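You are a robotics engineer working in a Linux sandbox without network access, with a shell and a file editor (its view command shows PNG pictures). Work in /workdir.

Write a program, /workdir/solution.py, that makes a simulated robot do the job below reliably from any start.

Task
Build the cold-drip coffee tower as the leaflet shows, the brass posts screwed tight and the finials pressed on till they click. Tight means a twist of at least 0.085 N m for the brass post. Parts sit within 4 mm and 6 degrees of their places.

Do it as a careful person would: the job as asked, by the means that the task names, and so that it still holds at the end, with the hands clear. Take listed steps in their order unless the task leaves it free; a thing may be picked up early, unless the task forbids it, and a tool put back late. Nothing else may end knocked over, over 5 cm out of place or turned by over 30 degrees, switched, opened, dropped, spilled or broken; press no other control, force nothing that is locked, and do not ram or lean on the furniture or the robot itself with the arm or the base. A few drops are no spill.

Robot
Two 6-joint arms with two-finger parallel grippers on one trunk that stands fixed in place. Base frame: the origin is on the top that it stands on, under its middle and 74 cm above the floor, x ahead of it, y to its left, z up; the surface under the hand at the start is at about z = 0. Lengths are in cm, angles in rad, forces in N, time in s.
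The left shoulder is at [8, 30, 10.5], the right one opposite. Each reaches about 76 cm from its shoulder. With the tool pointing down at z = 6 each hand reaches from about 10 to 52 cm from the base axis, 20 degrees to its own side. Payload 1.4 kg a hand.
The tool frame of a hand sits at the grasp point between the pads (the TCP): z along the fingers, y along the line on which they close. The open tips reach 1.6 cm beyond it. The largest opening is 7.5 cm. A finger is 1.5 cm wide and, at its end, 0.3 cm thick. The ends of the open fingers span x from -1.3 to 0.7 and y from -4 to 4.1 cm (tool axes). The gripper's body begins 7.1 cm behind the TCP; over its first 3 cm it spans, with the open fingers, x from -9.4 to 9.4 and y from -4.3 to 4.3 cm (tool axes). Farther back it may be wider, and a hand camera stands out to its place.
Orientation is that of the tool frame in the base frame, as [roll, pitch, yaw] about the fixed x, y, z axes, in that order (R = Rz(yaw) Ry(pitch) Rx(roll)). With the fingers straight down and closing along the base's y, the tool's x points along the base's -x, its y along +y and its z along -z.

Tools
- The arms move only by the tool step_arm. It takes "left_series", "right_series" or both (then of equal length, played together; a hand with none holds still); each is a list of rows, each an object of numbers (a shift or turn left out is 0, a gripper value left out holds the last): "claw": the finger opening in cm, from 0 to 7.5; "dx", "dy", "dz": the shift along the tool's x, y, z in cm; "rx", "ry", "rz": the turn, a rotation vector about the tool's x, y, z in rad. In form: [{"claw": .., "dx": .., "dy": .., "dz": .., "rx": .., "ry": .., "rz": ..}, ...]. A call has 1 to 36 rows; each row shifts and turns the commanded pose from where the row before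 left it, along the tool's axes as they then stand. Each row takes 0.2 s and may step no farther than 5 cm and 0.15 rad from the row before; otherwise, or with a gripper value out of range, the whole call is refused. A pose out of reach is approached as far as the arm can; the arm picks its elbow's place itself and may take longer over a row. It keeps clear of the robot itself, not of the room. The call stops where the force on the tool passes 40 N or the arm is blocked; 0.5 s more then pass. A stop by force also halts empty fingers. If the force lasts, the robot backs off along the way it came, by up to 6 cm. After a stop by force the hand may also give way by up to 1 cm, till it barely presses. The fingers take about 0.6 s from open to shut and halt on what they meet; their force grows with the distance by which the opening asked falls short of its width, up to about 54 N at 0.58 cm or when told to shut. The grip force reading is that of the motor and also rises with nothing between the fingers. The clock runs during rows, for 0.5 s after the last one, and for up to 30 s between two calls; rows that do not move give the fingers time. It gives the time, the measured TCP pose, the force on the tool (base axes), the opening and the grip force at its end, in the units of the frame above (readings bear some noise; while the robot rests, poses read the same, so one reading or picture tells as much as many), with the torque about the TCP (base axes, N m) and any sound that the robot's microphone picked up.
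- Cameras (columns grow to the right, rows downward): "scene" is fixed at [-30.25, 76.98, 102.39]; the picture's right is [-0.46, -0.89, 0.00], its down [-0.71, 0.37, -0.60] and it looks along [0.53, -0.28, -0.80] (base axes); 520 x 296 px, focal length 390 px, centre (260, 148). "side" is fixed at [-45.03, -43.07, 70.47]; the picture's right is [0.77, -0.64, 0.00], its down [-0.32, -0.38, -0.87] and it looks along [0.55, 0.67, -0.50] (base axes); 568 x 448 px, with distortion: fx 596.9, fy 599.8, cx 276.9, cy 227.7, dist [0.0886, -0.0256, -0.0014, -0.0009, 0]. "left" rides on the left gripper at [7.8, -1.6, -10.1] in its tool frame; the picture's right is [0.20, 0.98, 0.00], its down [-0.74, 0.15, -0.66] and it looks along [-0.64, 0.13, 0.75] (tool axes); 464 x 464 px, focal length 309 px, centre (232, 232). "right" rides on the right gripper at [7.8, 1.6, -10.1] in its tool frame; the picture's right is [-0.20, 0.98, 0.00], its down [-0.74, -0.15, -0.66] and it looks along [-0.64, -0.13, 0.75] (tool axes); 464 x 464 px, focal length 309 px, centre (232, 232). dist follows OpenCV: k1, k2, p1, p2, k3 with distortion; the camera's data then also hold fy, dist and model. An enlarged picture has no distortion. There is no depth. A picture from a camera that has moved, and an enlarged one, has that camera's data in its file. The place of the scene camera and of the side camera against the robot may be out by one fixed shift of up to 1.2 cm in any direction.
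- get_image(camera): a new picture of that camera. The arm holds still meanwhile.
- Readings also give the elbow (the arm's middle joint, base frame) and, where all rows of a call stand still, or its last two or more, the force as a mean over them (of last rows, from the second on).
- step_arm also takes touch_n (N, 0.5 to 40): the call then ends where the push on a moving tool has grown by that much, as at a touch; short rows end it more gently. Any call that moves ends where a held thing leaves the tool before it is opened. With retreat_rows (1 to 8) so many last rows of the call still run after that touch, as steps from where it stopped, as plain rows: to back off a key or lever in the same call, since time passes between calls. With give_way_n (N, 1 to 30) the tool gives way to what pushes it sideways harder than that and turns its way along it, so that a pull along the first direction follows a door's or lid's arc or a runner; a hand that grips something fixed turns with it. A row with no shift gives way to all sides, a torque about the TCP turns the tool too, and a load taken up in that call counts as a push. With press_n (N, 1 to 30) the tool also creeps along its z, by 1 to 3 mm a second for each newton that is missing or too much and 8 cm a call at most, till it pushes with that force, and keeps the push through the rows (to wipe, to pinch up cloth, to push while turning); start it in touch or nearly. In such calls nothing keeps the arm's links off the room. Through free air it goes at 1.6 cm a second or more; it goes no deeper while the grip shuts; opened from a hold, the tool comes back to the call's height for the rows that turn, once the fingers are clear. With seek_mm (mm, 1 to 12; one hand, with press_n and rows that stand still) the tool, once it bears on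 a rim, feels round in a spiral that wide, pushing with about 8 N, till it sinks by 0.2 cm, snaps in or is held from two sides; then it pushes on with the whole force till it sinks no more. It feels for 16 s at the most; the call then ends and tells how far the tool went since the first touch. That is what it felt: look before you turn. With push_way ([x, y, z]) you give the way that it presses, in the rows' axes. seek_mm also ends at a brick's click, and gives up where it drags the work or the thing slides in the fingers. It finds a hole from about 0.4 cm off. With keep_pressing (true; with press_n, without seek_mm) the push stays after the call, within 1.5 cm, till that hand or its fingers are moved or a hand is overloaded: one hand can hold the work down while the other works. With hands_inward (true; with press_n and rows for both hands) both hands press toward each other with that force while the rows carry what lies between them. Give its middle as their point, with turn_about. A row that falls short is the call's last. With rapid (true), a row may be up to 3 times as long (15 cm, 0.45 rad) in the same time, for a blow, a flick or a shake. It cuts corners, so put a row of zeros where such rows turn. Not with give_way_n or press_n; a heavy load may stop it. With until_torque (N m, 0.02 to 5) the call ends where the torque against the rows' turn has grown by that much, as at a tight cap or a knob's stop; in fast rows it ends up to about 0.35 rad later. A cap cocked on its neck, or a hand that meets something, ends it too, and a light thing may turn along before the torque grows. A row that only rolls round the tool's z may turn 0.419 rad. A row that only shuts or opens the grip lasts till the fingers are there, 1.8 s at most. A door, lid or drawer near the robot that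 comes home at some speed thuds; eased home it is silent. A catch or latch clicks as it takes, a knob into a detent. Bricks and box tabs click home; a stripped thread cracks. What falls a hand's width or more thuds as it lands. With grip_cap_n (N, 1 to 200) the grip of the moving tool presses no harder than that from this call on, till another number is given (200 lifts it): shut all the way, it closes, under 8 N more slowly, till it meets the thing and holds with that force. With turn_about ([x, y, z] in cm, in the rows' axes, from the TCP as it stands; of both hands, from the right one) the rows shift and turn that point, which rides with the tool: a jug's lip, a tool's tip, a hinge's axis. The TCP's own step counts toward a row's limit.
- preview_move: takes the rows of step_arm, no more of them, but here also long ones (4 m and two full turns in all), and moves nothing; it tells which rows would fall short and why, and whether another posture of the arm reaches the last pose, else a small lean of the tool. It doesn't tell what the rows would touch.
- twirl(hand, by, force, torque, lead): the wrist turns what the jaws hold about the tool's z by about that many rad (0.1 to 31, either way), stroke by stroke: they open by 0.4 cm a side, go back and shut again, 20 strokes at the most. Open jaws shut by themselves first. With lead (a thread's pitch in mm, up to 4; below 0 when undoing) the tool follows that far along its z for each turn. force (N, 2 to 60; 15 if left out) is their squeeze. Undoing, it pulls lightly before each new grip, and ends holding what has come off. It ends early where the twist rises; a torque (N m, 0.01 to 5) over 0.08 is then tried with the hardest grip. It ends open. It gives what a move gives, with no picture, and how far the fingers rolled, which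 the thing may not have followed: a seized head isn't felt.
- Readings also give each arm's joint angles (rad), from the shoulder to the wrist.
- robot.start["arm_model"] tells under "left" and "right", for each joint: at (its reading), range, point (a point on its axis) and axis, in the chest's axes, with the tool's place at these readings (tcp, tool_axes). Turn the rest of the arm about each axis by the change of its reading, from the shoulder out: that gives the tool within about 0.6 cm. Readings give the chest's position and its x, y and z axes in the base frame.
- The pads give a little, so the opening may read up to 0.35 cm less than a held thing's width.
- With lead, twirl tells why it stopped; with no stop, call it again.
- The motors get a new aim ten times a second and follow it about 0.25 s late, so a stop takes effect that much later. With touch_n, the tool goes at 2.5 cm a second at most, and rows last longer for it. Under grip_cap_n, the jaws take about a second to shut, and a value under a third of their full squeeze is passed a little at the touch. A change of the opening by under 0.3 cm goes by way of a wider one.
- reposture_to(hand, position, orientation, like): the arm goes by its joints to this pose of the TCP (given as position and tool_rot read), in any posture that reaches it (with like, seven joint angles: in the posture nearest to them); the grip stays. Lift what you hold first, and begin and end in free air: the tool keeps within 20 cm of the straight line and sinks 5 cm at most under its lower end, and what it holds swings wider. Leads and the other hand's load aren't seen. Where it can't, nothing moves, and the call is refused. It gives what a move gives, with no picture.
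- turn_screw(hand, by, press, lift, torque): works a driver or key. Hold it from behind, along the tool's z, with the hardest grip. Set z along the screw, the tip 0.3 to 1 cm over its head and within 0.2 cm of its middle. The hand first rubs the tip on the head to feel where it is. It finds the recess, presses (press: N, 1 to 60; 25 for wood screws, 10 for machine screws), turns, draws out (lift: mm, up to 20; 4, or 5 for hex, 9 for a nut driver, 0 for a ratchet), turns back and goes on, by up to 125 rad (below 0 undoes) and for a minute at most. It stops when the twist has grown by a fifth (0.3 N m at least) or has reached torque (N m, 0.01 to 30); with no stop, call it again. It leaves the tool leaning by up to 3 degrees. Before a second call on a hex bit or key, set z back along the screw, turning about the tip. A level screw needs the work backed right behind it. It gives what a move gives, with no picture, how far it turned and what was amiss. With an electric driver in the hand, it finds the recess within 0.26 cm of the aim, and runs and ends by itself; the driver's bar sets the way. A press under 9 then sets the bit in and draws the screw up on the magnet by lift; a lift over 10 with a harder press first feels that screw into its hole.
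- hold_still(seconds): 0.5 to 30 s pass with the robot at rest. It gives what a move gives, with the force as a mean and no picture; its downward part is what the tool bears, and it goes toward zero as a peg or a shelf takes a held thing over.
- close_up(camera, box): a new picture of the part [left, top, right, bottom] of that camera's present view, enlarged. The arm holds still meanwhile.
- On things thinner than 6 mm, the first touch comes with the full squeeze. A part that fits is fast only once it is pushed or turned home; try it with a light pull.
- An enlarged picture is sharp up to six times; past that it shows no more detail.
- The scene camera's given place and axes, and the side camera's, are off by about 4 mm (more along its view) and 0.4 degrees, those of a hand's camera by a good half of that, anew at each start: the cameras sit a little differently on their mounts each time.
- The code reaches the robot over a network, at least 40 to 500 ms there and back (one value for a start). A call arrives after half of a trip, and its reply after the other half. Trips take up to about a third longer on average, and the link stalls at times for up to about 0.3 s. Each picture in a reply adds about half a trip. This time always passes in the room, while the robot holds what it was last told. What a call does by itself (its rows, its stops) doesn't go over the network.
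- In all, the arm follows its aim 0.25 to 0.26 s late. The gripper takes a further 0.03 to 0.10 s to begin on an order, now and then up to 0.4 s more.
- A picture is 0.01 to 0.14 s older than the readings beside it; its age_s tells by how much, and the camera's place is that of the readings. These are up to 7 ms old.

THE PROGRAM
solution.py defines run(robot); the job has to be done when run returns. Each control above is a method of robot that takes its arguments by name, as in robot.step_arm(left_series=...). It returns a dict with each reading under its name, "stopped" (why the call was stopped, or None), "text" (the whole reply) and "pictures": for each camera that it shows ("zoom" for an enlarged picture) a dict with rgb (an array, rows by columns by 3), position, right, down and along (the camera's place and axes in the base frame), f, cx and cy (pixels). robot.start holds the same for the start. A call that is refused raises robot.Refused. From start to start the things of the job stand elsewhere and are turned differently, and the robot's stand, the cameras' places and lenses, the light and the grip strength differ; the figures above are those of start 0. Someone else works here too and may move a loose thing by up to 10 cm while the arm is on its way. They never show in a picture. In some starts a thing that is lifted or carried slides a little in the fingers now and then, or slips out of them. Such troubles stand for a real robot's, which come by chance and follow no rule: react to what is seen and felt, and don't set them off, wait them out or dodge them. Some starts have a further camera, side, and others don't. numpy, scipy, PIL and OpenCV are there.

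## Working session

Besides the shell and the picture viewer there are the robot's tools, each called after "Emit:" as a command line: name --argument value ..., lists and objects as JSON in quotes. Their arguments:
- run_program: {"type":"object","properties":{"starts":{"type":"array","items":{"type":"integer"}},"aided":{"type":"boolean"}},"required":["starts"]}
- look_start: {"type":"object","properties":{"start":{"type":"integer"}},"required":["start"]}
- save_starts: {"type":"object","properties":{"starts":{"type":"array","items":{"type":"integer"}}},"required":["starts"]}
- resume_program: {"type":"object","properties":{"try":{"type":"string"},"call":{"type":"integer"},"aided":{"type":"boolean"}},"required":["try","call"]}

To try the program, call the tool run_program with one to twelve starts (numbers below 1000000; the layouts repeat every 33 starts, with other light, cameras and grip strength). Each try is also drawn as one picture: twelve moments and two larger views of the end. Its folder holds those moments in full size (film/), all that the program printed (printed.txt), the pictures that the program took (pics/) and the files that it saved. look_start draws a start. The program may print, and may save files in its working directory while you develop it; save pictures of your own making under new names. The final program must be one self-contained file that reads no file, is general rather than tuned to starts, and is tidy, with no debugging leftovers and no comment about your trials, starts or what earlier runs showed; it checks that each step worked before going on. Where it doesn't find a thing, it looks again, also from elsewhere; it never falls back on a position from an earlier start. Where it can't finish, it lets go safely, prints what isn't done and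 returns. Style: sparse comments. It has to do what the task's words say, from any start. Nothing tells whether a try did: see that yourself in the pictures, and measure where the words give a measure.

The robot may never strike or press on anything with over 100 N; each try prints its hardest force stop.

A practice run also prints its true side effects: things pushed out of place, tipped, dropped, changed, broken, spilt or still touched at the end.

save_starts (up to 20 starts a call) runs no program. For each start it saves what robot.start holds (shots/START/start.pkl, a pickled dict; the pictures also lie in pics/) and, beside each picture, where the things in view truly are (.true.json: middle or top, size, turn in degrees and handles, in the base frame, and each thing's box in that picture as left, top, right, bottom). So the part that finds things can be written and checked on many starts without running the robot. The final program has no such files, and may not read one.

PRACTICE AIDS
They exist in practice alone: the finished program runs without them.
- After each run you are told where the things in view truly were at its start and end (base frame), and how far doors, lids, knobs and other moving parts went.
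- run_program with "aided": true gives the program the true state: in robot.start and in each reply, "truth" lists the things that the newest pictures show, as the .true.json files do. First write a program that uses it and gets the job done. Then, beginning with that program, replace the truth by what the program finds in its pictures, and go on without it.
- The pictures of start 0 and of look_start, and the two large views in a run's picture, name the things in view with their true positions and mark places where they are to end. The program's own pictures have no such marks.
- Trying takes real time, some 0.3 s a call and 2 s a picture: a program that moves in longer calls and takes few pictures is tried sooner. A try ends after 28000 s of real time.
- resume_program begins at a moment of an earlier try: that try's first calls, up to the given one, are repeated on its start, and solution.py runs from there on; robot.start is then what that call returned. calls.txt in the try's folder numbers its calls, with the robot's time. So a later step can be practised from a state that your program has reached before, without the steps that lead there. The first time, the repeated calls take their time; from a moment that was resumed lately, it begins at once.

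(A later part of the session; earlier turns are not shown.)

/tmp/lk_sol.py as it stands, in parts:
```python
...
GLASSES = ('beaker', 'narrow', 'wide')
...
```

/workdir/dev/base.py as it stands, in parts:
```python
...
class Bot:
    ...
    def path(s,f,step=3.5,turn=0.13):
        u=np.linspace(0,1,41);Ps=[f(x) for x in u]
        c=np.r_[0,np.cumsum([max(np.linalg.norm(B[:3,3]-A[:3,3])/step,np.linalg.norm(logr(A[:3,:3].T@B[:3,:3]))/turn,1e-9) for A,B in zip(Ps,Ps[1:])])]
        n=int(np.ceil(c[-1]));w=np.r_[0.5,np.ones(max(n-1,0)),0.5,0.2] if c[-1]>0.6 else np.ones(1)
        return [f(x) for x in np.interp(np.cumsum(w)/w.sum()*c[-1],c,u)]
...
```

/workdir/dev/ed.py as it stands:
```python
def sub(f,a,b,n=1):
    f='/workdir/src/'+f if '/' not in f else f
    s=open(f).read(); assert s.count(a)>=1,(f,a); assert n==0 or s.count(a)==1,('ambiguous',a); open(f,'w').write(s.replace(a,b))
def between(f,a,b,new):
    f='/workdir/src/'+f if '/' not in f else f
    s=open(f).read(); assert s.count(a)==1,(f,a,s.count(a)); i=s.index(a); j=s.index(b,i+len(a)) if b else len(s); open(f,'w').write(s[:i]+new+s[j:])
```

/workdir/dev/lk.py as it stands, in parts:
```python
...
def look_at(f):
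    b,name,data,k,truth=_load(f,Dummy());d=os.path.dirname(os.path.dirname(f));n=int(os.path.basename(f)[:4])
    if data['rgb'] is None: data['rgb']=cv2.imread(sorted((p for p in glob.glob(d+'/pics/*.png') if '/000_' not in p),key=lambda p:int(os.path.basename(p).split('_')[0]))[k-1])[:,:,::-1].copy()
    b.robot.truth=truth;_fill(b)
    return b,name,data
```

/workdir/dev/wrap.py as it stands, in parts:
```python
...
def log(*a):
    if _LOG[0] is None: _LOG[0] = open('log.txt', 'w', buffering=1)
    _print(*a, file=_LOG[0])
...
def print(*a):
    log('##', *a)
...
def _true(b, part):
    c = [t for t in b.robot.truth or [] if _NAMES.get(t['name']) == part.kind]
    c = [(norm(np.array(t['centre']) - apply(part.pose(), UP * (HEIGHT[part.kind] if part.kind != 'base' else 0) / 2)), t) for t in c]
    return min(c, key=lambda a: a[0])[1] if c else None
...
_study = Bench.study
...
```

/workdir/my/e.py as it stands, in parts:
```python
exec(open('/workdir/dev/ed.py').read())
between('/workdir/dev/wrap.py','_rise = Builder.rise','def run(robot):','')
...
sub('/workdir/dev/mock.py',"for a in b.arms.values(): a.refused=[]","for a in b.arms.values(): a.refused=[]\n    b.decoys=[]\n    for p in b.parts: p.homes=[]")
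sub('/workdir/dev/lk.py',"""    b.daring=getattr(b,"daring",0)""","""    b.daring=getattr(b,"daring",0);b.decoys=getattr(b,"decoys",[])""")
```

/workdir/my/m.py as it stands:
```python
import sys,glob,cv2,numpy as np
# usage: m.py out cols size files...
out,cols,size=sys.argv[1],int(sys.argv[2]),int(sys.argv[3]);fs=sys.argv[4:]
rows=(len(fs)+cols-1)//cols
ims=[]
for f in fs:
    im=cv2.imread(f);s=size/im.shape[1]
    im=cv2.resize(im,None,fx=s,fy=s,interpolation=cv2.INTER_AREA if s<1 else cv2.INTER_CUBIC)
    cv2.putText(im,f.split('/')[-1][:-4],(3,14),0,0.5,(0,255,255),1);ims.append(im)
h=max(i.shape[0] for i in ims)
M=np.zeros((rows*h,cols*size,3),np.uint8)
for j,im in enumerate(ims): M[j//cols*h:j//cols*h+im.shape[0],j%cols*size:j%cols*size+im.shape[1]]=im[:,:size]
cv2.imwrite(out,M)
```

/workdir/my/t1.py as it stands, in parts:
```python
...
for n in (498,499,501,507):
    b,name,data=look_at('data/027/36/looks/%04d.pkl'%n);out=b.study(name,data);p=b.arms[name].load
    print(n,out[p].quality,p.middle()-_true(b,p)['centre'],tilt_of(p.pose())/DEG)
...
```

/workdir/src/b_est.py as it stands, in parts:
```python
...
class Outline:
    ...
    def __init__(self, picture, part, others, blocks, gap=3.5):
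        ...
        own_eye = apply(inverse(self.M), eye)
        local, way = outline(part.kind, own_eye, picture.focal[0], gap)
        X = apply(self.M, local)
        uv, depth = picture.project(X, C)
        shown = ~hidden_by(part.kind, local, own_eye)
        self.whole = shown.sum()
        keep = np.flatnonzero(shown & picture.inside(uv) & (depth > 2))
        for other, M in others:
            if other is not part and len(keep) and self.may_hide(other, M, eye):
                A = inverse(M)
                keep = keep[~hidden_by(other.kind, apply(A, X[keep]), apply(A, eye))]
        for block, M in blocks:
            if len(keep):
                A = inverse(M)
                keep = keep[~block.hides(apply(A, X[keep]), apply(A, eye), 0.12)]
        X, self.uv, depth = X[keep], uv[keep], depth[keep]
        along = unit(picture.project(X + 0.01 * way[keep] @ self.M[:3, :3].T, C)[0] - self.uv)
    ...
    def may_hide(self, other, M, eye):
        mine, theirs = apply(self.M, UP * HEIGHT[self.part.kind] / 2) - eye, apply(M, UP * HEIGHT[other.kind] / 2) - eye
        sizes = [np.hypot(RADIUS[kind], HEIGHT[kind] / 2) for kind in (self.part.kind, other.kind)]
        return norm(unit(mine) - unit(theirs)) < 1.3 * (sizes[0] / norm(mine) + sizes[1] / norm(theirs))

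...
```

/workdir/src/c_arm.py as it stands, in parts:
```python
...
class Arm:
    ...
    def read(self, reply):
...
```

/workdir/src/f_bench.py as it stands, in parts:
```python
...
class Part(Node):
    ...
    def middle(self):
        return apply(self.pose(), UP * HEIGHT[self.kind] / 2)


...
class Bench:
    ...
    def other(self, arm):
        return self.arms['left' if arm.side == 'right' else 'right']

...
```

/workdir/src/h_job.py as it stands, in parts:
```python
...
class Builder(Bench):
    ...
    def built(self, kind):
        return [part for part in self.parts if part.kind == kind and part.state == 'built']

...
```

```bash
cd /workdir; sed -n 278,308p src/f_bench.py; cat dev/lk.py; grep -n "STEP 17" -A60 data/027/33/log.txt | cut -c1-190 | head -90
```

```text
        eye = picture.camera.position()
        coarseness = {part: norm(part.middle() - eye) / picture.focal[0] for part in known}
        if name in SIDES and self.arms[name].load:
            self.notice_slide(picture, self.arms[name].load, blocks)
        before, sure = (est.x.copy(), est.P.copy()), self.sure_of(picture.camera)
        lines = track(est, [(picture, part) for part in known if coarseness[part] < 0.3], known, blocks)
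        plain, rejected = [line for line in lines if len(line.uv) > 0.7 * line.whole], False
        if not sure and sum(line.quality > 0.6 for line in lines) < max(2, 0.5 * len(plain)):
            est.x, est.P = before
            rejected = len(known) > 2
        for part in self.parts:
            part.matched = not rejected and any(line.part is part and line.quality >= part.least() for line in lines)
        if rejected:
            return {}
        for line in lines:
            if line.quality > line.part.least() + 0.13 and line.part.ray is not None and norm(unit(line.ray) - line.part.ray) > 0.2:
                self.trust(line.part)
            elif line.part.matched and line.part.ray is None:
                line.part.trusted = line.part.pose()
        for line in plain:
            if line.part.state == 'loose' and coarseness[line.part] < 0.2:
                line.part.doubts = 0 if line.part.matched else line.part.doubts + 1
        if any(part.matched for part in self.in_rack):
            for part in self.in_rack:
                part.doubts = 0
        wanted = [part for part in self.parts if part.state == 'missing' or any(line.part is part for line in plain) and part.doubts]
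        if wanted:
            self.discover(name, picture, wanted, blocks)
        for part in self.known():
            if part.state == 'loose' and part.doubts > 1:
                self.lose(part)
"""offline access to the looks of a run"""
import sys,os,glob,pickle
_src=''.join(open(f).read() for f in sorted(glob.glob('/workdir/src/[a-z]_*.py')))+open('/workdir/dev/wrap.py').read().replace('#CFG#','CFG.update(views=False)')
open('/tmp/lk_sol.py','w').write(_src);exec(compile(_src,'/tmp/lk_sol.py','exec'))
_LOG[0]=open('/dev/null','w');print=_print
def _fill(b):
    for a in b.arms.values(): a.refused=getattr(a,'refused',[])
    b.daring=getattr(b,"daring",0);b.decoys=getattr(b,"decoys",[])
    for p in b.parts+[b.rack]:
        if not hasattr(p,"ray"):
            p.ray,p.handled=None,False;p.trusted=p.pose() if p.ever_seen else None
            if p.ever_seen and p.state!="held": b.known_free+=list(p.position()[:2]+circle(max(RADIUS[p.kind],4),8))
            if p is b.rack and p.ever_seen: p.state="loose"
class Dummy: n=0;pics=0;truth=None
def look_at(f):
    b,name,data,k,truth=_load(f,Dummy());d=os.path.dirname(os.path.dirname(f));n=int(os.path.basename(f)[:4])
    if data['rgb'] is None: data['rgb']=cv2.imread(sorted((p for p in glob.glob(d+'/pics/*.png') if '/000_' not in p),key=lambda p:int(os.path.basename(p).split('_')[0]))[k-1])[:,:,::-1].copy()
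    b.robot.truth=truth;_fill(b)
    return b,name,data
863:STEP 17 valve call 588 t 1056.6 cpu 95
864- > carry Place(valve [13.3 60.9  1.1]) Place(valve [36.68 36.77 21.07])
865- > plan Place(valve [13.3 60.9  1.1]) Place(valve [36.68 36.77 21.07])
866- < plan [St(l valve h75 lean45 cost0.4 at [13.3 60.9  1.1]) .. St(l valve h17 lean45 cost0.7 at [36.68 36.77 21.07])]  cpu0.3
867- > take St(l valve h75 lean45 cost0.4 at [13.3 60.9  1.1])
868-   589 t1060 step l n1 claw 3.4  [36.41, 36.67, 31.6] F [-1.0, -0.5, -3.2] Tz -0.02 w 3.92 0.0  
869-   590 t1064 step l n17 claw 3.4  [13.26, 60.24, 18.65] F [0.7, 1.7, 1.8] Tz -0.05 w 3.35 0.1  
870-   591 look left f309 cpu0.1 valveL:0.87/37 
871-   592 t1066 step l n7   [13.13, 60.45, 13.53] F [1.3, -0.9, 1.7] Tz 0.04 w 3.35 0.0  
872-   593 look left f309 cpu0.1 valveL:0.84/88 
873-   594 t1068 step l n5   [13.09, 60.51, 10.6] F [1.1, -0.2, 1.4] Tz 0.04 w 3.35 0.0  
874-   595 t1069 step l n1 claw 0.0 {'grip_cap_n': 200} [13.16, 60.54, 10.56] F [-1.3, 0.1, 2.4] Tz 0.02 w 0.83 54.1  
875-   596 t1071 step l n7   [13.46, 60.52, 18.84] F [-0.8, -1.7, -3.1] Tz -0.02 w 0.83 54.0  
876- > set_down St(l valve h17 lean45 cost0.7 at [36.68 36.77 21.07])
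877-   597 t1075 step l n15   [36.09, 36.3, 37.98] F [-0.7, 1.0, 0.4] Tz -0.04 w 0.82 53.8  
878-   598 look left f309 cpu0.2 wideB:0.72/33 valveH:0.81/77 
879-      held est-true [ 0.15 -0.12  0.03] tilt est 3.3 true 3 true [36.5, 36.7, 33.7]
880-   599 t1077 step l n5   [36.08, 36.65, 33.55] F [2.0, 0.0, 4.1] Tz 0.01 w 0.82 53.4  
881-   600 t1079 step l n5   [36.19, 36.75, 32.11] F [2.5, -0.5, 3.0] Tz 0.05 w 0.82 54.3  
882-   601 look left f772 cpu0.5 deckB:0.91/2 wideB:0.70/77 valveH:0.95/16 
883-      held est-true [-0.49 -0.48  0.19] tilt est 4.7 true 0 true [36.4, 37.0, 27.8]
884-   602 t1081 step l n4   [36.59, 36.72, 32.0] F [1.2, 0.7, 1.8] Tz 0.02 w 0.82 54.4  
885-   603 look left f772 cpu0.3 deckB:0.84/2 wideB:0.69/74 valveH:0.96/16 
886-      held est-true [-0.55 -0.45  0.07] tilt est 0.3 true 4 true [37.1, 37.2, 27.8]
887- < line_up None off [-0.08 -0.01  2.08] h 2.08 tilt 0.3 cpu0.8
888-   604 t1083 step l n4   [36.78, 36.97, 31.74] F [-1.8, -1.3, -1.4] Tz 0.03 w 0.82 53.6  
889-   605 t1084 step l n4   [36.93, 36.98, 31.7] F [1.3, -0.4, 4.8] Tz 0.02 w 0.82 54.4  
890- < lower  off [0.46 0.11 1.8 ] h 1.84 tilt 1.2 cpu0.0
891-   606 t1087 step l n14   [36.87, 37.1, 31.74] F [0.8, -1.2, 1.3] Tz 0.04 w 0.82 54.1  
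892- < twist None off [0.32 0.21 1.86] h 1.86 tilt 0.9 cpu0.0
893-   607 t1089 step l n4   [36.94, 36.89, 31.71] F [-2.3, -0.3, -2.4] Tz 0.01 w 0.82 54.1  
894-   608 t1090 step l n5   [37.12, 36.82, 31.66] F [0.0, 0.4, 5.0] Tz 0.06 w 0.82 54.0  
895- < lower  off [0.68 0.12 1.77] h 1.81 tilt 2.0 cpu0.0
896-   609 look left f309 cpu0.3 deckB:0.95/9 wideB:0.68/76 finiaB:0.78/83 valveH:0.90/34 
897-      held est-true [-0.52 -0.5  -0.02] tilt est 0.6 true 6 true [37.7, 37.4, 27.5]
898-   610 t1092 step l n4   [36.71, 36.73, 32.22] F [0.5, 0.6, -2.3] Tz -0.04 w 0.82 53.7  
899-   611 look left f772 cpu0.2 deckB:0.78/2 wideB:0.66/71 valveH:0.93/17 
900-      held est-true [-0.55 -0.45 -0.02] tilt est 0.8 true 7 true [37.4, 37.2, 28.0]
901-   612 t1094 step l n2   [36.69, 36.83, 32.34] F [-1.2, 0.0, -3.7] Tz -0.01 w 0.82 54.1  
902-   613 look left f772 cpu0.3 deckB:0.96/1 wideB:0.67/71 valveH:0.96/18 
903-      held est-true [-0.51 -0.45  0.02] tilt est 0.4 true 6 true [37.3, 37.3, 28.1]
904-   614 t1095 step l n2   [36.54, 36.9, 32.21] F [-0.6, -0.5, -1.5] Tz 0.01 w 0.82 53.9  
905-   615 look left f772 cpu0.2 deckB:0.98/1 wideB:0.67/72 valveH:0.94/17 
906-      held est-true [-0.58 -0.44 -0.  ] tilt est 0.3 true 6 true [37.2, 37.3, 28.0]
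907- < line_up None off [-0.01  0.08  2.2 ] h 2.20 tilt 0.3 cpu0.8
908-   616 t1097 step l n4   [36.47, 36.72, 31.86] F [1.2, -0.1, 2.4] Tz -0.06 w 0.82 53.8  
909-   617 t1098 step l n4   [36.64, 36.84, 31.7] F [2.6, -1.1, 3.8] Tz 0.05 w 0.82 54.2  
910-   618 t1100 step l n5   [36.79, 36.99, 31.65] F [-1.4, -1.1, 1.3] Tz 0.0 w 0.82 53.9  
911- < lower  off [0.42 0.16 1.63] h 1.63 tilt 1.3 cpu0.0
912-   619 t1103 step l n14   [36.72, 36.95, 31.69] F [1.2, -0.1, 3.3] Tz 0.07 w 0.82 53.8  
913- < twist None off [0.27 0.28 1.69] h 1.69 tilt 1.1 cpu0.0
914-   620 t1105 step l n4   [36.86, 36.79, 31.68] F [-2.0, 0.2, -3.0] Tz 0.02 w 0.82 53.3  
915-   621 t1106 step l n5   [37.05, 36.85, 31.63] F [0.2, -0.4, 5.2] Tz -0.01 w 0.82 54.2  
916- < lower  off [0.7  0.16 1.63] h 1.67 tilt 1.7 cpu0.0
917-   622 look left f309 cpu0.3 deckB:0.93/8 wideB:0.68/75 finiaB:0.74/81 valveH:0.92/34 
918-      held est-true [-0.58 -0.45 -0.06] tilt est 1.1 true 7 true [37.8, 37.3, 27.5]
919-   623 t1108 step l n4   [36.7, 36.89, 32.16] F [-1.6, -1.9, -4.6] Tz 0.04 w 0.82 53.8  
920-   624 look left f772 cpu0.3 deckB:0.94/1 wideB:0.67/71 valveH:0.93/17 
921-      held est-true [-0.59 -0.48 -0.07] tilt est 0.5 true 6 true [37.4, 37.3, 28.0]
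922- < line_up None off [0.19 0.03 2.14] h 2.14 tilt 0.5 cpu0.3
923-   625 t1110 step l n4   [36.76, 36.88, 31.7] F [1.4, 0.5, 3.6] Tz 0.03 w 0.82 53.8  
```

```bash
cd /workdir; ls data/027/33/views | sed -n '/059/,/061/p' | head; python my/m.py my/v33.png 3 520 data/027/33/views/0598.jpg data/027/33/views/0601.jpg data/027/33/views/0609.jpg; grep -n "valve" src/a_geom.py
```

```text
0591.jpg
0593.jpg
0598.jpg
0601.jpg
0603.jpg
0609.jpg
0611.jpg
258:RACK = [(kind, (x, y, 0.8)) for kind, y in (('brass', -2.8), ('black', 2.8)) for x in (-8.75, -3.25, 2.25)] + [('valve', (8.75, 0, 1.1))]
265:    'valve': [solid(0, 1.7, 0.3, edges='s'), solid(1.7, 2.13, 0.888, edges='bt'), solid(2.15, 7.5, 0.26, edges='s'),
280:LYING = {'valve': 93.4 * DEG, 'filter': 113.2 * DEG, **dict.fromkeys(('brass', 'black', 'finial', *GLASSES), 90 * DEG)}
```

View /workdir/my/v33.png

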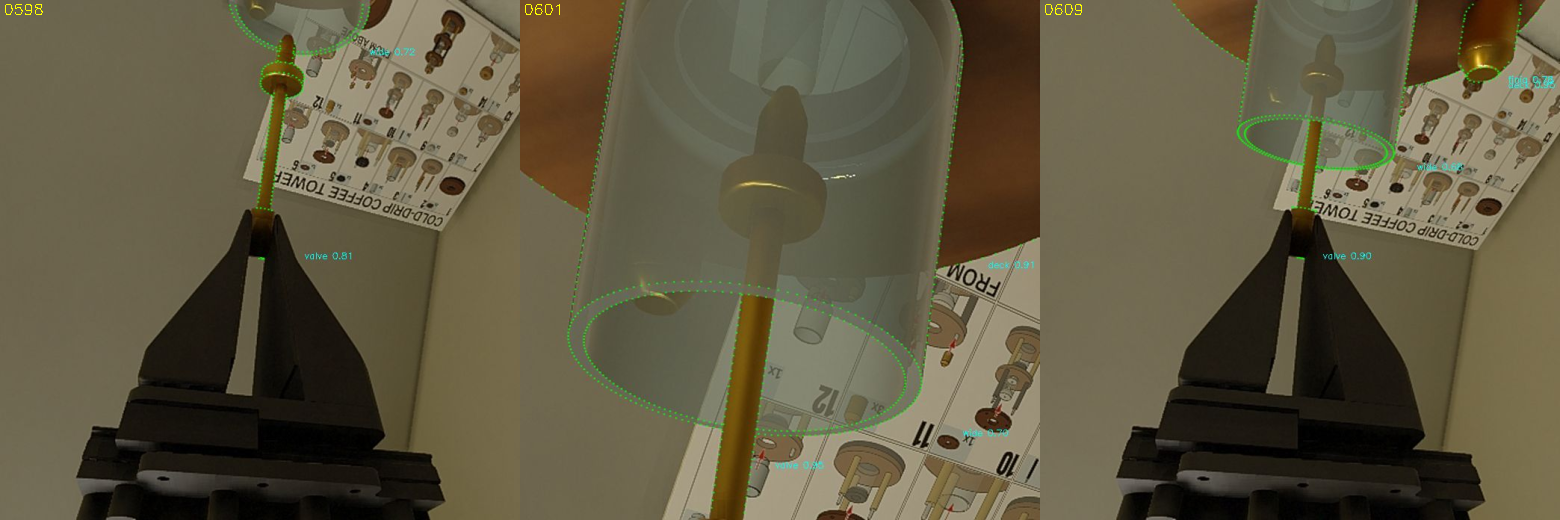

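```bash
cd /workdir; export OMP_NUM_THREADS=1; cp -r src src_bak_028
cat > dev/valve.py <<'E'
import sys
exec(open('/workdir/dev/lk.py').read())
import re
for d in sorted(glob.glob('/workdir/data/02[67]/*')):
    if not os.path.exists(d+'/log.txt'): continue
    L=open(d+'/log.txt').read()
    ns=[int(m) for m in re.findall(r'(\d+) look (?:left|right) f\d+ .*valve[HB]',L[L.find('STEP 17'):L.find('STEP 18')])] if 'STEP 17' in L else []
    out=[]
    for n in ns[:9]:
        f=glob.glob(d+'/looks/%04d.pkl'%n)
        if not f: continue
        try: b,name,data=look_at(f[0])
        except Exception as e: out.append('x');continue
        ls=_study(b,name,data)
        for p,l in ls.items():
            if p.kind=='valve':
                t=_true(b,p)
                if t: out.append('%s%d q%.2f/%d e%.2f'%(p.state[0],n,l.quality,100*len(l.uv)/l.whole,norm((p.middle()-t['centre'])[:2])))
    print(d[-6:],' | '.join(out))
E
ls data/026/*/looks -d | wc -l; ls data/027/*/looks -d | wc -l; python dev/valve.py
```

```text
12
12
026/16 h651 q0.82/77 e0.10 | h654 q0.80/21 e0.12 | h656 q0.81/23 e0.07 | h658 q0.80/23 e0.07 | b667 q0.82/33 e0.07
026/20 h611 q0.80/80 e0.22 | h614 q0.85/24 e0.23 | h616 q0.84/25 e0.20 | h618 q0.88/24 e0.27 | h620 q0.88/25 e0.29 | b629 q0.84/23 e0.40
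026/22 h567 q0.82/78 e0.10 | h570 q0.88/23 e0.09 | h572 q0.89/24 e0.16 | h574 q0.89/26 e0.12 | h576 q0.91/25 e0.15 | b585 q0.86/20 e0.10
026/25 h609 q0.79/76 e0.29 | h612 q0.89/19 e0.24 | h614 q0.91/20 e0.27 | h616 q0.91/20 e0.19 | b625 q0.83/33 e0.23
026/26 
026/27 
026/28 h582 q0.82/79 e0.51 | h585 q0.88/18 e0.51 | h587 q0.88/20 e0.47 | h589 q0.88/20 e0.44 | b598 q0.87/32 e0.40
026/29 h739 q0.76/81 e0.22 | h742 q0.86/25 e0.46 | h744 q0.89/26 e0.43 | h753 q0.86/45 e0.52 | h755 q0.86/27 e0.46 | h757 q0.84/27 e0.48 | h767 q0.84/43 e0.64 | h769 q0.84/28 e0.48 | h771 q0.86/27 e0.52
026/30 h570 q0.81/78 e0.08 | h573 q0.86/23 e0.03 | b582 q0.88/20 e0.13
026/31 h619 q0.58/31 e0.25 | h622 q0.43/32 e0.25 | h640 q0.79/75 e0.30 | h643 q0.87/9 e0.04 | h645 q0.90/9 e0.04 | h647 q0.90/9 e0.09
026/32 h588 q0.81/84 e0.32 | h591 q0.89/28 e0.21 | b600 q0.87/31 e0.27
026/43 h549 q0.79/79 e0.29 | h552 q0.88/16 e0.30 | h554 q0.78/18 e0.13 | h556 q0.81/19 e0.08 | b565 q0.90/25 e0.17
027/25 h638 q0.78/79 e0.23 | h641 q0.85/23 e0.22 | h643 q0.86/26 e0.24 | h645 q0.84/25 e0.23 | h647 q0.84/25 e0.23 | b656 q0.83/21 e0.26
027/26 h574 q0.83/81 e0.14 | h577 q0.87/16 e0.17 | h579 q0.87/18 e0.21 | b590 q0.86/21 e0.13
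027/27 h577 q0.80/80 e0.03 | h580 q0.93/23 e0.43 | h582 q0.88/25 e0.45 | h584 q0.89/26 e0.46 | b595 q0.88/32 e0.10
027/31 h580 q0.82/76 e0.09 | h583 q0.82/22 e0.12 | b593 q0.88/20 e0.11
027/33 h598 q0.81/77 e0.20 | h601 q0.95/16 e0.69 | h603 q0.96/16 e0.71 | h609 q0.90/34 e0.73 | h611 q0.93/17 e0.71 | h613 q0.96/18 e0.68 | h615 q0.94/17 e0.73 | h622 q0.92/34 e0.73 | h624 q0.93/17 e0.76
027/34 h682 q0.81/75 e0.24 | h685 q0.89/22 e0.27 | h687 q0.89/25 e0.24 | h689 q0.89/24 e0.24 | h691 q0.89/23 e0.29 | b700 q0.86/22 e0.22
027/35 h551 q0.83/78 e0.15 | h554 q0.91/18 e0.17 | h556 q0.90/18 e0.12 | h558 q0.89/19 e0.12 | b567 q0.85/32 e0.12
027/36 
027/37 h623 q0.78/83 e0.32 | h626 q0.88/28 e0.22 | h628 q0.88/29 e0.25 | h630 q0.90/29 e0.23 | h632 q0.89/29 e0.24 | b641 q0.87/32 e0.17
027/38 h555 q0.78/84 e0.12 | h558 q0.80/31 e0.21 | h560 q0.82/33 e0.22 | b569 q0.83/18 e0.22
027/39 h597 q0.80/79 e0.23 | h600 q0.89/25 e0.12 | h602 q0.88/27 e0.16 | h604 q0.84/27 e0.07 | b613 q0.84/17 e0.12
027/40 h643 q0.82/80 e0.28 | h646 q0.85/26 e0.21 | b656 q0.87/28 e0.16
```

```bash
cd /workdir; export OMP_NUM_THREADS=1
python - <<'E'
exec(open('/workdir/dev/ed.py').read())
sub('/workdir/dev/valve.py',"""                if t: out.append('%s%d q%.2f/%d e%.2f'%(p.state[0],n,l.quality,100*len(l.uv)/l.whole,norm((p.middle()-t['centre'])[:2])))""",
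"""                w=b.built('wide')[0];tw=_true(b,w)
                if t and tw: out.append('%s%d q%.2f/%d e%.2f'%(p.state[0],n,l.quality,100*len(l.uv)/l.whole,norm((p.middle()-t['centre']-w.middle()+tw['centre'])[:2])))""")
E
python dev/valve.py > /tmp/v_old.txt
python - <<'E'
exec(open('/workdir/dev/ed.py').read())
sub('b_est.py',"""            if other is not part and len(keep) and self.may_hide(other, M, eye):""","""            if other is not part and (part.kind, other.kind) != ('valve', 'wide') and len(keep) and self.may_hide(other, M, eye):""")
E
python dev/valve.py > /tmp/v_new.txt; paste -d'\n' /tmp/v_old.txt /tmp/v_new.txt | cut -c1-200
```

```text
026/16 h651 q0.82/77 e0.03 | h654 q0.80/21 e0.06 | h656 q0.81/23 e0.01 | h658 q0.80/23 e0.07 | b667 q0.82/33 e0.05
026/16 h651 q0.82/77 e0.03 | h654 q0.55/67 e0.05 | h656 q0.55/67 e0.05 | h658 q0.55/68 e0.09 | b667 q0.82/33 e0.05
026/20 h611 q0.80/80 e0.15 | h614 q0.85/24 e0.14 | h616 q0.84/25 e0.11 | h618 q0.88/24 e0.14 | h620 q0.88/25 e0.20 | b629 q0.84/23 e0.18
026/20 h611 q0.80/80 e0.15 | h614 q0.55/70 e0.04 | h616 q0.54/70 e0.02 | h618 q0.56/70 e0.08 | h620 q0.55/70 e0.12 | b629 q0.84/23 e0.18
026/22 h567 q0.82/78 e0.01 | h570 q0.88/23 e0.04 | h572 q0.89/24 e0.06 | h574 q0.89/26 e0.02 | h576 q0.91/25 e0.04 | b585 q0.86/20 e0.02
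026/22 h567 q0.82/78 e0.01 | h570 q0.61/69 e0.02 | h572 q0.59/68 e0.09 | h574 q0.58/69 e0.02 | h576 q0.59/68 e0.06 | b585 q0.86/20 e0.02
026/25 h609 q0.79/76 e0.08 | h612 q0.89/19 e0.06 | h614 q0.91/20 e0.07 | h616 q0.91/20 e0.01 | b625 q0.83/33 e0.04
026/25 h609 q0.79/76 e0.08 | h612 q0.53/66 e0.06 | h614 q0.53/66 e0.02 | h616 q0.53/66 e0.04 | b625 q0.83/33 e0.04
026/26 
026/26 
026/27 
026/27 
026/28 h582 q0.82/79 e0.02 | h585 q0.88/18 e0.04 | h587 q0.88/20 e0.08 | h589 q0.88/20 e0.06 | b598 q0.87/32 e0.11
026/28 h582 q0.82/79 e0.02 | h585 q0.55/65 e0.06 | h587 q0.54/65 e0.10 | h589 q0.56/65 e0.07 | b598 q0.87/32 e0.11
026/29 h739 q0.76/81 e0.03 | h742 q0.86/25 e0.64 | h744 q0.89/26 e0.61 | h753 q0.86/45 e0.40 | h755 q0.86/27 e0.57 | h757 q0.84/27 e0.60 | h767 q0.84/43 e0.45 | h769 q0.84/28 e0.56 | h771 q0.86/27 e0.
026/29 h739 q0.76/81 e0.03 | h742 q0.55/71 e0.07 | h744 q0.54/71 e0.17 | h753 q0.73/86 e0.17 | h755 q0.53/72 e0.17 | h757 q0.54/72 e0.17 | h767 q0.69/85 e0.29 | h769 q0.54/72 e0.17 | h771 q0.53/72 e0.
026/30 h570 q0.81/78 e0.10 | h573 q0.86/23 e0.04 | b582 q0.88/20 e0.06
026/30 h570 q0.81/78 e0.10 | h573 q0.59/68 e0.06 | b582 q0.88/20 e0.06
026/31 h619 q0.58/31 e0.32 | h622 q0.43/32 e0.31 | h640 q0.79/75 e0.37 | h643 q0.87/9 e0.05 | h645 q0.90/9 e0.07 | h647 q0.90/9 e0.12
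026/31 h619 q0.58/31 e0.32 | h622 q0.43/32 e0.31 | h640 q0.79/75 e0.37 | h643 q0.55/64 e0.12 | h645 q0.54/64 e0.11 | h647 q0.54/64 e0.15
026/32 h588 q0.81/84 e0.11 | h591 q0.89/28 e0.04 | b600 q0.87/31 e0.03
026/32 h588 q0.81/84 e0.11 | h591 q0.64/72 e0.02 | b600 q0.87/31 e0.03
026/43 h549 q0.79/79 e0.08 | h552 q0.88/16 e0.49 | h554 q0.78/18 e0.11 | h556 q0.81/19 e0.14 | b565 q0.90/25 e0.07
026/43 h549 q0.79/79 e0.08 | h552 q0.50/64 e0.06 | h554 q0.49/64 e0.12 | h556 q0.50/64 e0.12 | b565 q0.90/25 e0.07
027/25 h638 q0.78/79 e0.04 | h641 q0.85/23 e0.04 | h643 q0.86/26 e0.05 | h645 q0.84/25 e0.05 | h647 q0.84/25 e0.10 | b656 q0.83/21 e0.02
027/25 h638 q0.78/79 e0.04 | h641 q0.54/70 e0.04 | h643 q0.52/70 e0.06 | h645 q0.53/70 e0.09 | h647 q0.54/70 e0.13 | b656 q0.83/21 e0.02
027/26 h574 q0.83/81 e0.01 | h577 q0.87/16 e0.02 | h579 q0.87/18 e0.06 | b590 q0.86/21 e0.07
027/26 h574 q0.83/81 e0.01 | h577 q0.57/64 e0.03 | h579 q0.54/64 e0.06 | b590 q0.86/21 e0.07
027/27 h577 q0.80/80 e0.05 | h580 q0.93/23 e0.50 | h582 q0.88/25 e0.51 | h584 q0.89/26 e0.52 | b595 q0.88/32 e0.06
027/27 h577 q0.80/80 e0.05 | h580 q0.56/69 e0.08 | h582 q0.48/70 e0.48 | h584 q0.48/69 e0.46 | b595 q0.88/32 e0.06
027/31 h580 q0.82/76 e0.09 | h583 q0.82/22 e0.08 | b593 q0.88/20 e0.06
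027/31 h580 q0.82/76 e0.09 | h583 q0.56/67 e0.08 | b593 q0.88/20 e0.06
027/33 h598 q0.81/77 e0.02 | h601 q0.95/16 e0.74 | h603 q0.96/16 e0.78 | h609 q0.90/34 e0.78 | h611 q0.93/17 e0.78 | h613 q0.96/18 e0.74 | h615 q0.94/17 e0.81 | h622 q0.92/34 e0.81 | h624 q0.93/17 e0.
027/33 h598 q0.81/77 e0.02 | h601 q0.53/64 e0.13 | h603 q0.51/64 e0.41 | h609 q0.68/78 e0.64 | h611 q0.50/64 e0.32 | h613 q0.49/64 e0.26 | h615 q0.51/65 e0.31 | h622 q0.74/77 e0.08 | h624 q0.51/64 e0.
027/34 h682 q0.81/75 e0.11 | h685 q0.89/22 e0.12 | h687 q0.89/25 e0.10 | h689 q0.89/24 e0.10 | h691 q0.89/23 e0.14 | b700 q0.86/22 e0.11
027/34 h682 q0.81/75 e0.11 | h685 q0.61/68 e0.14 | h687 q0.62/68 e0.11 | h689 q0.61/67 e0.10 | h691 q0.61/67 e0.13 | b700 q0.86/22 e0.11
027/35 h551 q0.83/78 e0.08 | h554 q0.91/18 e0.10 | h556 q0.90/18 e0.10 | h558 q0.89/19 e0.08 | b567 q0.85/32 e0.06
027/35 h551 q0.83/78 e0.08 | h554 q0.56/64 e0.14 | h556 q0.57/64 e0.13 | h558 q0.55/64 e0.09 | b567 q0.85/32 e0.06
027/36 
027/36 
027/37 h623 q0.78/83 e0.09 | h626 q0.88/28 e0.05 | h628 q0.88/29 e0.05 | h630 q0.90/29 e0.08 | h632 q0.89/29 e0.12 | b641 q0.87/32 e0.06
027/37 h623 q0.78/83 e0.09 | h626 q0.60/72 e0.04 | h628 q0.59/72 e0.05 | h630 q0.60/72 e0.07 | h632 q0.60/73 e0.10 | b641 q0.87/32 e0.06
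027/38 h555 q0.78/84 e0.08 | h558 q0.80/31 e0.05 | h560 q0.82/33 e0.07 | b569 q0.83/18 e0.07
027/38 h555 q0.78/84 e0.08 | h558 q0.56/75 e0.03 | h560 q0.57/76 e0.02 | b569 q0.83/18 e0.07
027/39 h597 q0.80/79 e0.15 | h600 q0.89/25 e0.06 | h602 q0.88/27 e0.07 | h604 q0.84/27 e0.04 | b613 q0.84/17 e0.03
027/39 h597 q0.80/79 e0.15 | h600 q0.58/71 e0.05 | h602 q0.58/71 e0.03 | h604 q0.56/71 e0.06 | b613 q0.84/17 e0.03
027/40 h643 q0.82/80 e0.01 | h646 q0.85/26 e0.07 | b656 q0.87/28 e0.09
027/40 h643 q0.82/80 e0.01 | h646 q0.60/72 e0.07 | b656 q0.87/28 e0.09
```

```bash
cd /workdir; export OMP_NUM_THREADS=1
sed -e "s/STEP 17/STEP 7 /g; s/STEP 18/STEP 8 /g; s/valve\[HB\]/filte[HB]/; s/'valve'/'filter'/; s/'wide'/'narrow'/" dev/valve.py > dev/filt.py
python dev/filt.py > /tmp/v_old.txt
python - <<'E'
exec(open('/workdir/dev/ed.py').read())
sub('b_est.py',"""            if other is not part and (part.kind, other.kind) != ('valve', 'wide') and len(keep) and self.may_hide(other, M, eye):""",
"""            clear = other.kind in GLASSES and isinstance(part.parent, Arm)  # what is held shows through a glass
            if other is not part and not clear and len(keep) and self.may_hide(other, M, eye):""")
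E
python dev/filt.py > /tmp/v_new.txt; paste -d'\n' /tmp/v_old.txt /tmp/v_new.txt | cut -c1-170
```

```text
026/16 h373 q0.76/71 e0.04 | h376 q0.75/70 e0.19 | h392 q0.79/81 e0.19 | h395 q0.74/79 e0.20 | b408 q0.76/26 e0.22
026/16 h373 q0.76/71 e0.04 | h376 q0.75/70 e0.19 | h392 q0.79/81 e0.19 | h395 q0.74/79 e0.20 | b408 q0.76/26 e0.22
026/20 h379 q0.78/82 e0.20 | h382 q0.72/83 e0.21 | b393 q0.71/28 e0.15
026/20 h379 q0.78/82 e0.20 | h382 q0.72/83 e0.21 | b393 q0.71/28 e0.15
026/22 h333 q0.84/83 e0.11 | h336 q0.78/82 e0.18 | b348 q0.78/26 e0.23
026/22 h333 q0.84/83 e0.11 | h336 q0.78/82 e0.18 | b348 q0.78/26 e0.23
026/25 h345 q0.74/81 e0.14 | h348 q0.70/81 e0.24 | b359 q0.73/25 e0.20
026/25 h345 q0.74/81 e0.14 | h348 q0.70/81 e0.24 | b359 q0.73/25 e0.20
026/26 
026/26 
026/27 h326 q0.78/82 e0.04 | h329 q0.77/79 e0.10 | b342 q0.77/22 e0.11
026/27 h326 q0.78/82 e0.04 | h329 q0.77/79 e0.10 | b342 q0.77/22 e0.11
026/28 h315 q0.81/83 e0.13 | h318 q0.76/83 e0.24 | h320 q0.76/82 e0.20 | h322 q0.75/82 e0.26 | b335 q0.81/23 e0.11
026/28 h315 q0.81/83 e0.13 | h318 q0.76/83 e0.24 | h320 q0.76/82 e0.20 | h322 q0.75/82 e0.26 | b335 q0.81/23 e0.11
026/29 h483 q0.85/81 e0.04 | h486 q0.81/80 e0.12 | h488 q0.83/80 e0.10 | b499 q0.78/26 e0.19
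026/29 h483 q0.85/81 e0.04 | h486 q0.81/80 e0.12 | h488 q0.83/80 e0.10 | b499 q0.78/26 e0.19
026/30 h333 q0.82/80 e0.09 | h336 q0.75/79 e0.11 | b348 q0.79/24 e0.18
026/30 h333 q0.82/80 e0.09 | h336 q0.75/79 e0.11 | b348 q0.79/24 e0.18
026/31 h372 q0.81/79 e0.12 | h375 q0.74/81 e0.15 | h377 q0.71/80 e0.14 | b390 q0.79/29 e0.22
026/31 h372 q0.81/79 e0.12 | h375 q0.74/81 e0.15 | h377 q0.71/80 e0.14 | b390 q0.79/29 e0.22
026/32 h344 q0.81/81 e0.12 | h347 q0.76/81 e0.20 | b358 q0.78/25 e0.01
026/32 h344 q0.81/81 e0.12 | h347 q0.76/81 e0.20 | b358 q0.78/25 e0.01
026/43 h290 q0.74/80 e0.27 | h293 q0.71/80 e0.25 | h295 q0.77/80 e0.22 | b307 q0.68/26 e0.20
026/43 h290 q0.74/80 e0.27 | h293 q0.71/80 e0.25 | h295 q0.77/80 e0.22 | b307 q0.68/26 e0.20
027/25 h376 q0.74/79 e0.12 | h379 q0.67/81 e0.07 | h381 q0.66/80 e0.06 | b393 q0.72/12 e0.09 | b397 q0.79/12 e0.20
027/25 h376 q0.74/79 e0.12 | h379 q0.67/81 e0.07 | h381 q0.66/80 e0.06 | b393 q0.72/12 e0.09 | b397 q0.79/12 e0.20
027/26 h328 q0.77/80 e0.14 | h331 q0.69/80 e0.10 | h333 q0.73/80 e0.09 | h335 q0.72/80 e0.10 | b347 q0.77/24 e0.02
027/26 h328 q0.77/80 e0.14 | h331 q0.69/80 e0.10 | h333 q0.73/80 e0.09 | h335 q0.72/80 e0.10 | b347 q0.77/24 e0.02
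027/27 h329 q0.80/82 e0.05 | h332 q0.76/82 e0.01 | h334 q0.77/82 e0.14 | h336 q0.75/81 e0.10 | b348 q0.75/22 e0.18
027/27 h329 q0.80/82 e0.05 | h332 q0.76/82 e0.01 | h334 q0.77/82 e0.14 | h336 q0.75/81 e0.10 | b348 q0.75/22 e0.18
027/31 h333 q0.81/80 e0.10 | h336 q0.76/80 e0.14 | b348 q0.78/33 e0.13
027/31 h333 q0.81/80 e0.10 | h336 q0.76/80 e0.14 | b348 q0.78/33 e0.13
027/33 h328 q0.83/84 e0.16 | h331 q0.78/84 e0.08 | h333 q0.77/84 e0.10 | b346 q0.73/27 e0.21
027/33 h328 q0.83/84 e0.16 | h331 q0.78/84 e0.08 | h333 q0.77/84 e0.10 | b346 q0.73/27 e0.21
027/34 h388 q0.81/85 e0.15 | h391 q0.78/85 e0.17 | b404 q0.71/31 e0.26
027/34 h388 q0.81/85 e0.15 | h391 q0.78/85 e0.17 | b404 q0.71/31 e0.26
027/35 h311 q0.78/82 e0.11 | h314 q0.75/84 e0.14 | b327 q0.72/26 e0.08
027/35 h311 q0.78/82 e0.11 | h314 q0.75/84 e0.14 | b327 q0.72/26 e0.08
027/36 h324 q0.84/81 e0.03 | h327 q0.79/83 e0.08 | b340 q0.77/26 e0.08
027/36 h324 q0.84/81 e0.03 | h327 q0.79/83 e0.08 | b340 q0.77/26 e0.08
027/37 h352 q0.84/82 e0.05 | h355 q0.75/78 e0.11 | h357 q0.76/81 e0.01 | h359 q0.75/79 e0.10 | b372 q0.68/26 e0.03
027/37 h352 q0.84/82 e0.05 | h355 q0.75/78 e0.11 | h357 q0.76/81 e0.01 | h359 q0.75/79 e0.10 | b372 q0.68/26 e0.03
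027/38 h320 q0.82/81 e0.10 | h323 q0.77/81 e0.12 | b336 q0.75/29 e0.13
027/38 h320 q0.82/81 e0.10 | h323 q0.77/81 e0.12 | b336 q0.75/29 e0.13
027/39 h334 q0.79/80 e0.16 | h337 q0.68/80 e0.09 | h339 q0.69/81 e0.05 | b352 q0.68/37 e0.13
027/39 h334 q0.79/80 e0.16 | h337 q0.68/80 e0.09 | h339 q0.69/81 e0.05 | b352 q0.68/37 e0.13
027/40 h299 q0.85/79 e0.05 | h302 q0.78/79 e0.03 | b315 q0.75/23 e0.10
027/40 h299 q0.85/79 e0.05 | h302 q0.78/79 e0.03 | b315 q0.75/23 e0.10
```

```bash
cd /workdir; grep -h ^TRUE data/027/*/log.txt data/026/*/log.txt | cut -c1-260; sed -n 250,300p src/a_geom.py
```

```text
TRUE [36.5 26.5] bea -2+4 z4.9 | col -1+4 z8.8 | dec -2+4 z12.1 | nar -3+4 z14.3 | fil -4+4 z14.9 | spr -3+4 z17.8 | dec +0+5 z21.9 | wid -1+4 z24.4 | val +0+4 z25.8 | lid +0+3 z28.2 |
TRUE [31.5 -8. ] bea -1+0 z4.9 | col -1-1 z8.8 | dec -1+0 z12.1 | nar -1+0 z14.3 | fil -1+0 z14.9 | spr -1+0 z17.8 | dec +0-1 z21.9 | wid +0-1 z24.4 | val -1+0 z25.8 | lid +0-1 z28.2 |
TRUE [ 36.5 -13. ] bea -1+0 z4.9 | col +0+0 z8.8 | dec -1+1 z12.1 | nar -2+0 z14.3 | fil -3+0 z14.9 | spr -2+0 z17.8 | dec +1+1 z21.9 | wid +1+1 z24.4 | val +2+2 z25.8 | lid +2+2 z28.2 |
TRUE [36.5 17. ] bea -1-1 z4.9 | col +0-2 z8.8 | dec +0-2 z12.1 | nar +1-2 z14.3 | fil +1-2 z14.9 | spr +2-3 z17.8 | dec +1-1 z21.9 | wid +0-2 z24.4 | val +1-1 z25.8 | lid +1-1 z28.2 |
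TRUE [36.5 37. ] bea -1+0 z4.9 | col +0+1 z8.8 | dec +0-1 z12.1 | nar -1-1 z14.3 | fil -2-1 z14.9 | spr -1-1 z17.8 | dec +2+0 z21.9 | wid +2+0 z24.4 | val +2+0 z25.8 | lid +1-1 z28.2 |
TRUE [36.5 17. ] bea +0+0 z4.9 | col +0+0 z8.8 | dec -1+0 z12.1 | nar -2+0 z14.3 | fil -4+1 z14.9 | spr -2+1 z17.8 | dec +0+0 z21.9 | wid +0+0 z24.4 | val +0+0 z25.8 | lid +1-1 z28.2 |
TRUE [36.5 17. ] bea -1+0 z4.9 | col -1+0 z8.8 | dec -1+0 z12.1 | nar -2+0 z14.3 | fil -2+1 z14.9 | dec +0+0 z21.9 | wid -1-1 z24.4 | val +0-1 z25.8 | lid +0+0 z28.2 |
TRUE [ 36.5 -13. ] bea +0+0 z4.9 | col +0+0 z8.8 | dec -1-1 z12.1 | nar -2-1 z14.3 | fil -2-1 z14.9 | spr -1-1 z17.8 |
TRUE [36.5 -3. ] bea -1-1 z4.9 | col +0-1 z8.8 | dec -1-1 z12.1 | nar -1-1 z14.3 | fil -2-1 z14.9 | spr -1-2 z17.8 | dec +1+0 z21.9 | wid +1-1 z24.4 | val +1-1 z25.8 | lid +2+0 z28.2 |
TRUE [ 36.5 -13. ] bea -1+0 z4.9 | col +0+1 z8.8 | dec -1+0 z12.1 | nar -2+0 z14.3 | fil -3+0 z14.9 | spr -2+0 z17.8 | dec +1+0 z21.9 | wid +0+1 z24.4 | val +0+1 z25.8 | lid +1+1 z28.2 |
TRUE [36.5 37. ] bea +0-1 z4.9 | col +0-1 z8.8 | dec +0+0 z12.1 | nar -1+0 z14.3 | fil -2+0 z14.9 | spr -1-1 z17.8 | dec +1+0 z21.9 | wid +1+0 z24.4 | val +1+0 z25.8 | lid +1+0 z28.2 |
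TRUE [36.5 37. ] bea +0+0 z4.9 | col +1-1 z8.8 | dec +0-1 z12.1 | nar -2-1 z14.3 | fil -1-1 z14.9 | spr -2-1 z17.8 | dec +1-1 z21.9 | wid +0-1 z24.4 | val +1-1 z25.8 | lid +0-1 z28.2 |


def footed_glass(radius, foot, height):
    return [solid(0.06, 0.3, 1.772, 1.9, edges='b'), solid(0.3, foot, 1.9, edges='s'),
            solid(foot, height, radius, bore=radius - 0.25, edges='btsi')]


BOLTS = circle(5.5, 3)
RACK = [(kind, (x, y, 0.8)) for kind, y in (('brass', -2.8), ('black', 2.8)) for x in (-8.75, -3.25, 2.25)] + [('valve', (8.75, 0, 1.1))]
SHAPES = {
    'base': [solid(0, 1.21, 8.58, edges='b'), solid(1.21, 2.39, 8.58, bore=2.92, edges='btsi')]
    + [solid(2.4, 3.55, 0.29, edges='s', xy=xy) for xy in BOLTS],
    'deck': [solid(0, 1.0, 6.995, bore=2.01, edges='btsij')] + [solid(1.0, 1.0, 0.48, edges='t', xy=xy) for xy in BOLTS],
    'brass': post(9.2, 11.8),
    'black': post(8.8, 11.0),
    'valve': [solid(0, 1.7, 0.3, edges='s'), solid(1.7, 2.13, 0.888, edges='bt'), solid(2.15, 7.5, 0.26, edges='s'),
              solid(7.5, 9.0, 0.49, edges='bs'), solid(9.0, 9.4, 0.49, 0.3, edges='ts')],
    'finial': [solid(0, 1.55, 0.893, edges='bs'), solid(1.55, 2.2, 0.9, 0.51, edges='ts')],
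    'beaker': [solid(0.17, 7.4, 2.797, bore=2.55, edges='btsi')],
    'narrow': footed_glass(2.39, 1.7, 6.6),
    'wide': footed_glass(2.894, 1.76, 7.2),
    'collar': cap(2.78, 1.2),
    'spreader': cap(2.385, 0.3),
    'lid': cap(2.88, 0.735),
    'filter': [solid(0.09, 0.36, 1.98, edges='bt'), solid(0.36, 2.6, 0.296, edges='s'), solid(2.6, 3.7, 0.538)],
    'rack': [solid(0, 0.8, 3.4, xy=(x, y)) for x in (-8.75, -3.25, 2.25, 8.75) for y in (-2.8, 2.8)] + [solid(0.8, 2.8, 1.2, xy=(8.75, 0))],
}
GLASSES = ('beaker', 'narrow', 'wide')
HEIGHT = {kind: max(s[3] for s in shape) for kind, shape in SHAPES.items()}
RADIUS = {kind: max(s[4] for s in shape) for kind, shape in SHAPES.items()}
LYING = {'valve': 93.4 * DEG, 'filter': 113.2 * DEG, **dict.fromkeys(('brass', 'black', 'finial', *GLASSES), 90 * DEG)}


def lift_of(kind, tilt):
    """The height of a part's origin when it is tilted and touches the table."""
    return max(r * np.sin(tilt) - z * np.cos(tilt) for s in SHAPES[kind] for z, r in zip(s[2:4], s[4:6]))


def outline(kind, eye, focal, gap):
    """Points on the edges that a part shows to the eye (in its own frame), and the edges' directions there."""
    points, ways = [], []
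    for x, y, z0, z1, r0, r1, bore, edges in SHAPES[kind]:
        d = eye - [x, y, (z0 + z1) / 2]
        per_cm, level = focal / norm(d) / gap, np.hypot(d[0], d[1])
        for edge in edges:
            if edge == 's':
                cosine = ((r0 + r1) / 2 + (r1 - r0) / (z1 - z0) * d[2]) / level
                if abs(cosine) > 0.95:
                    continue
                count = int(np.clip((z1 - z0) * per_cm * level / norm(d), 1, 40))
                u = (np.arange(count)[:, None] + 0.5) / count * 0.9 + 0.05
```

```bash
cd /workdir; export OMP_NUM_THREADS=1; cat dev/bias.py; python dev/bias.py 026 027 | tail -30
```

```text
exec(open('/workdir/dev/lk.py').read())
import re,collections
R=collections.defaultdict(list)
for f in sorted(sum([glob.glob(f'/workdir/data/{r}/*/log.txt') for r in sys.argv[1].split(',')],[])):
    lines=open(f).read().split('\n');done=True
    for i,l in enumerate(lines):
        if m:=re.match(r' > set_down St\((\w) (\w+) h(\S+) lean(\S+) .* at \[(.*)\]',l): kind=m[2];head=float(m[3]);lean=float(m[4]);done=float(m[5].split()[2])<1
        if l.startswith(' < line_up') and not done and (len(sys.argv)<3 or kind in sys.argv[2:]):
            done=True
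            n=[int(x.split()[0]) for x in lines[i-3:i] if ' look ' in x]
            if not n: continue
            try: b,name,data=look_at(f[:-7]+'looks/%04d.pkl'%n[-1])
            except Exception as e: continue
            _study(b,name,data);part=b.holder().load
            t=_true(b,part)
            ref={'brass':None,'beaker':None,'deck':None}.get(kind,0)
            if not t or norm(part.middle()-t['centre'])>1: continue
            cands=[p for p in b.parts if p.state=='built' and p.kind==(RESTS_ON[kind][0] if kind in RESTS_ON else 'black' if b.built('black') else 'brass')]
            cands=sorted(cands,key=lambda p:norm(p.middle()-part.position()))[:3 if kind=='deck' else 1]
            es=[p.middle()-tt['centre'] for p in cands if (tt:=_true(b,p)) and norm(p.middle()-tt['centre'])<1]
            if not es: continue
            e=rz(-head*DEG)@(part.middle()-t['centre']-np.mean(es,0));e[1]*=SIDES[b.holder().side]
            R[kind].append((*e,lean))
for k,v in R.items():
    v=np.array(v);print(k,len(v),'mean',v[:,:3].mean(0),'sd',v[:,:3].std(0),'max',np.abs(v[:,:3]).max(0),'lean %.0f'%v[:,3].mean())
```

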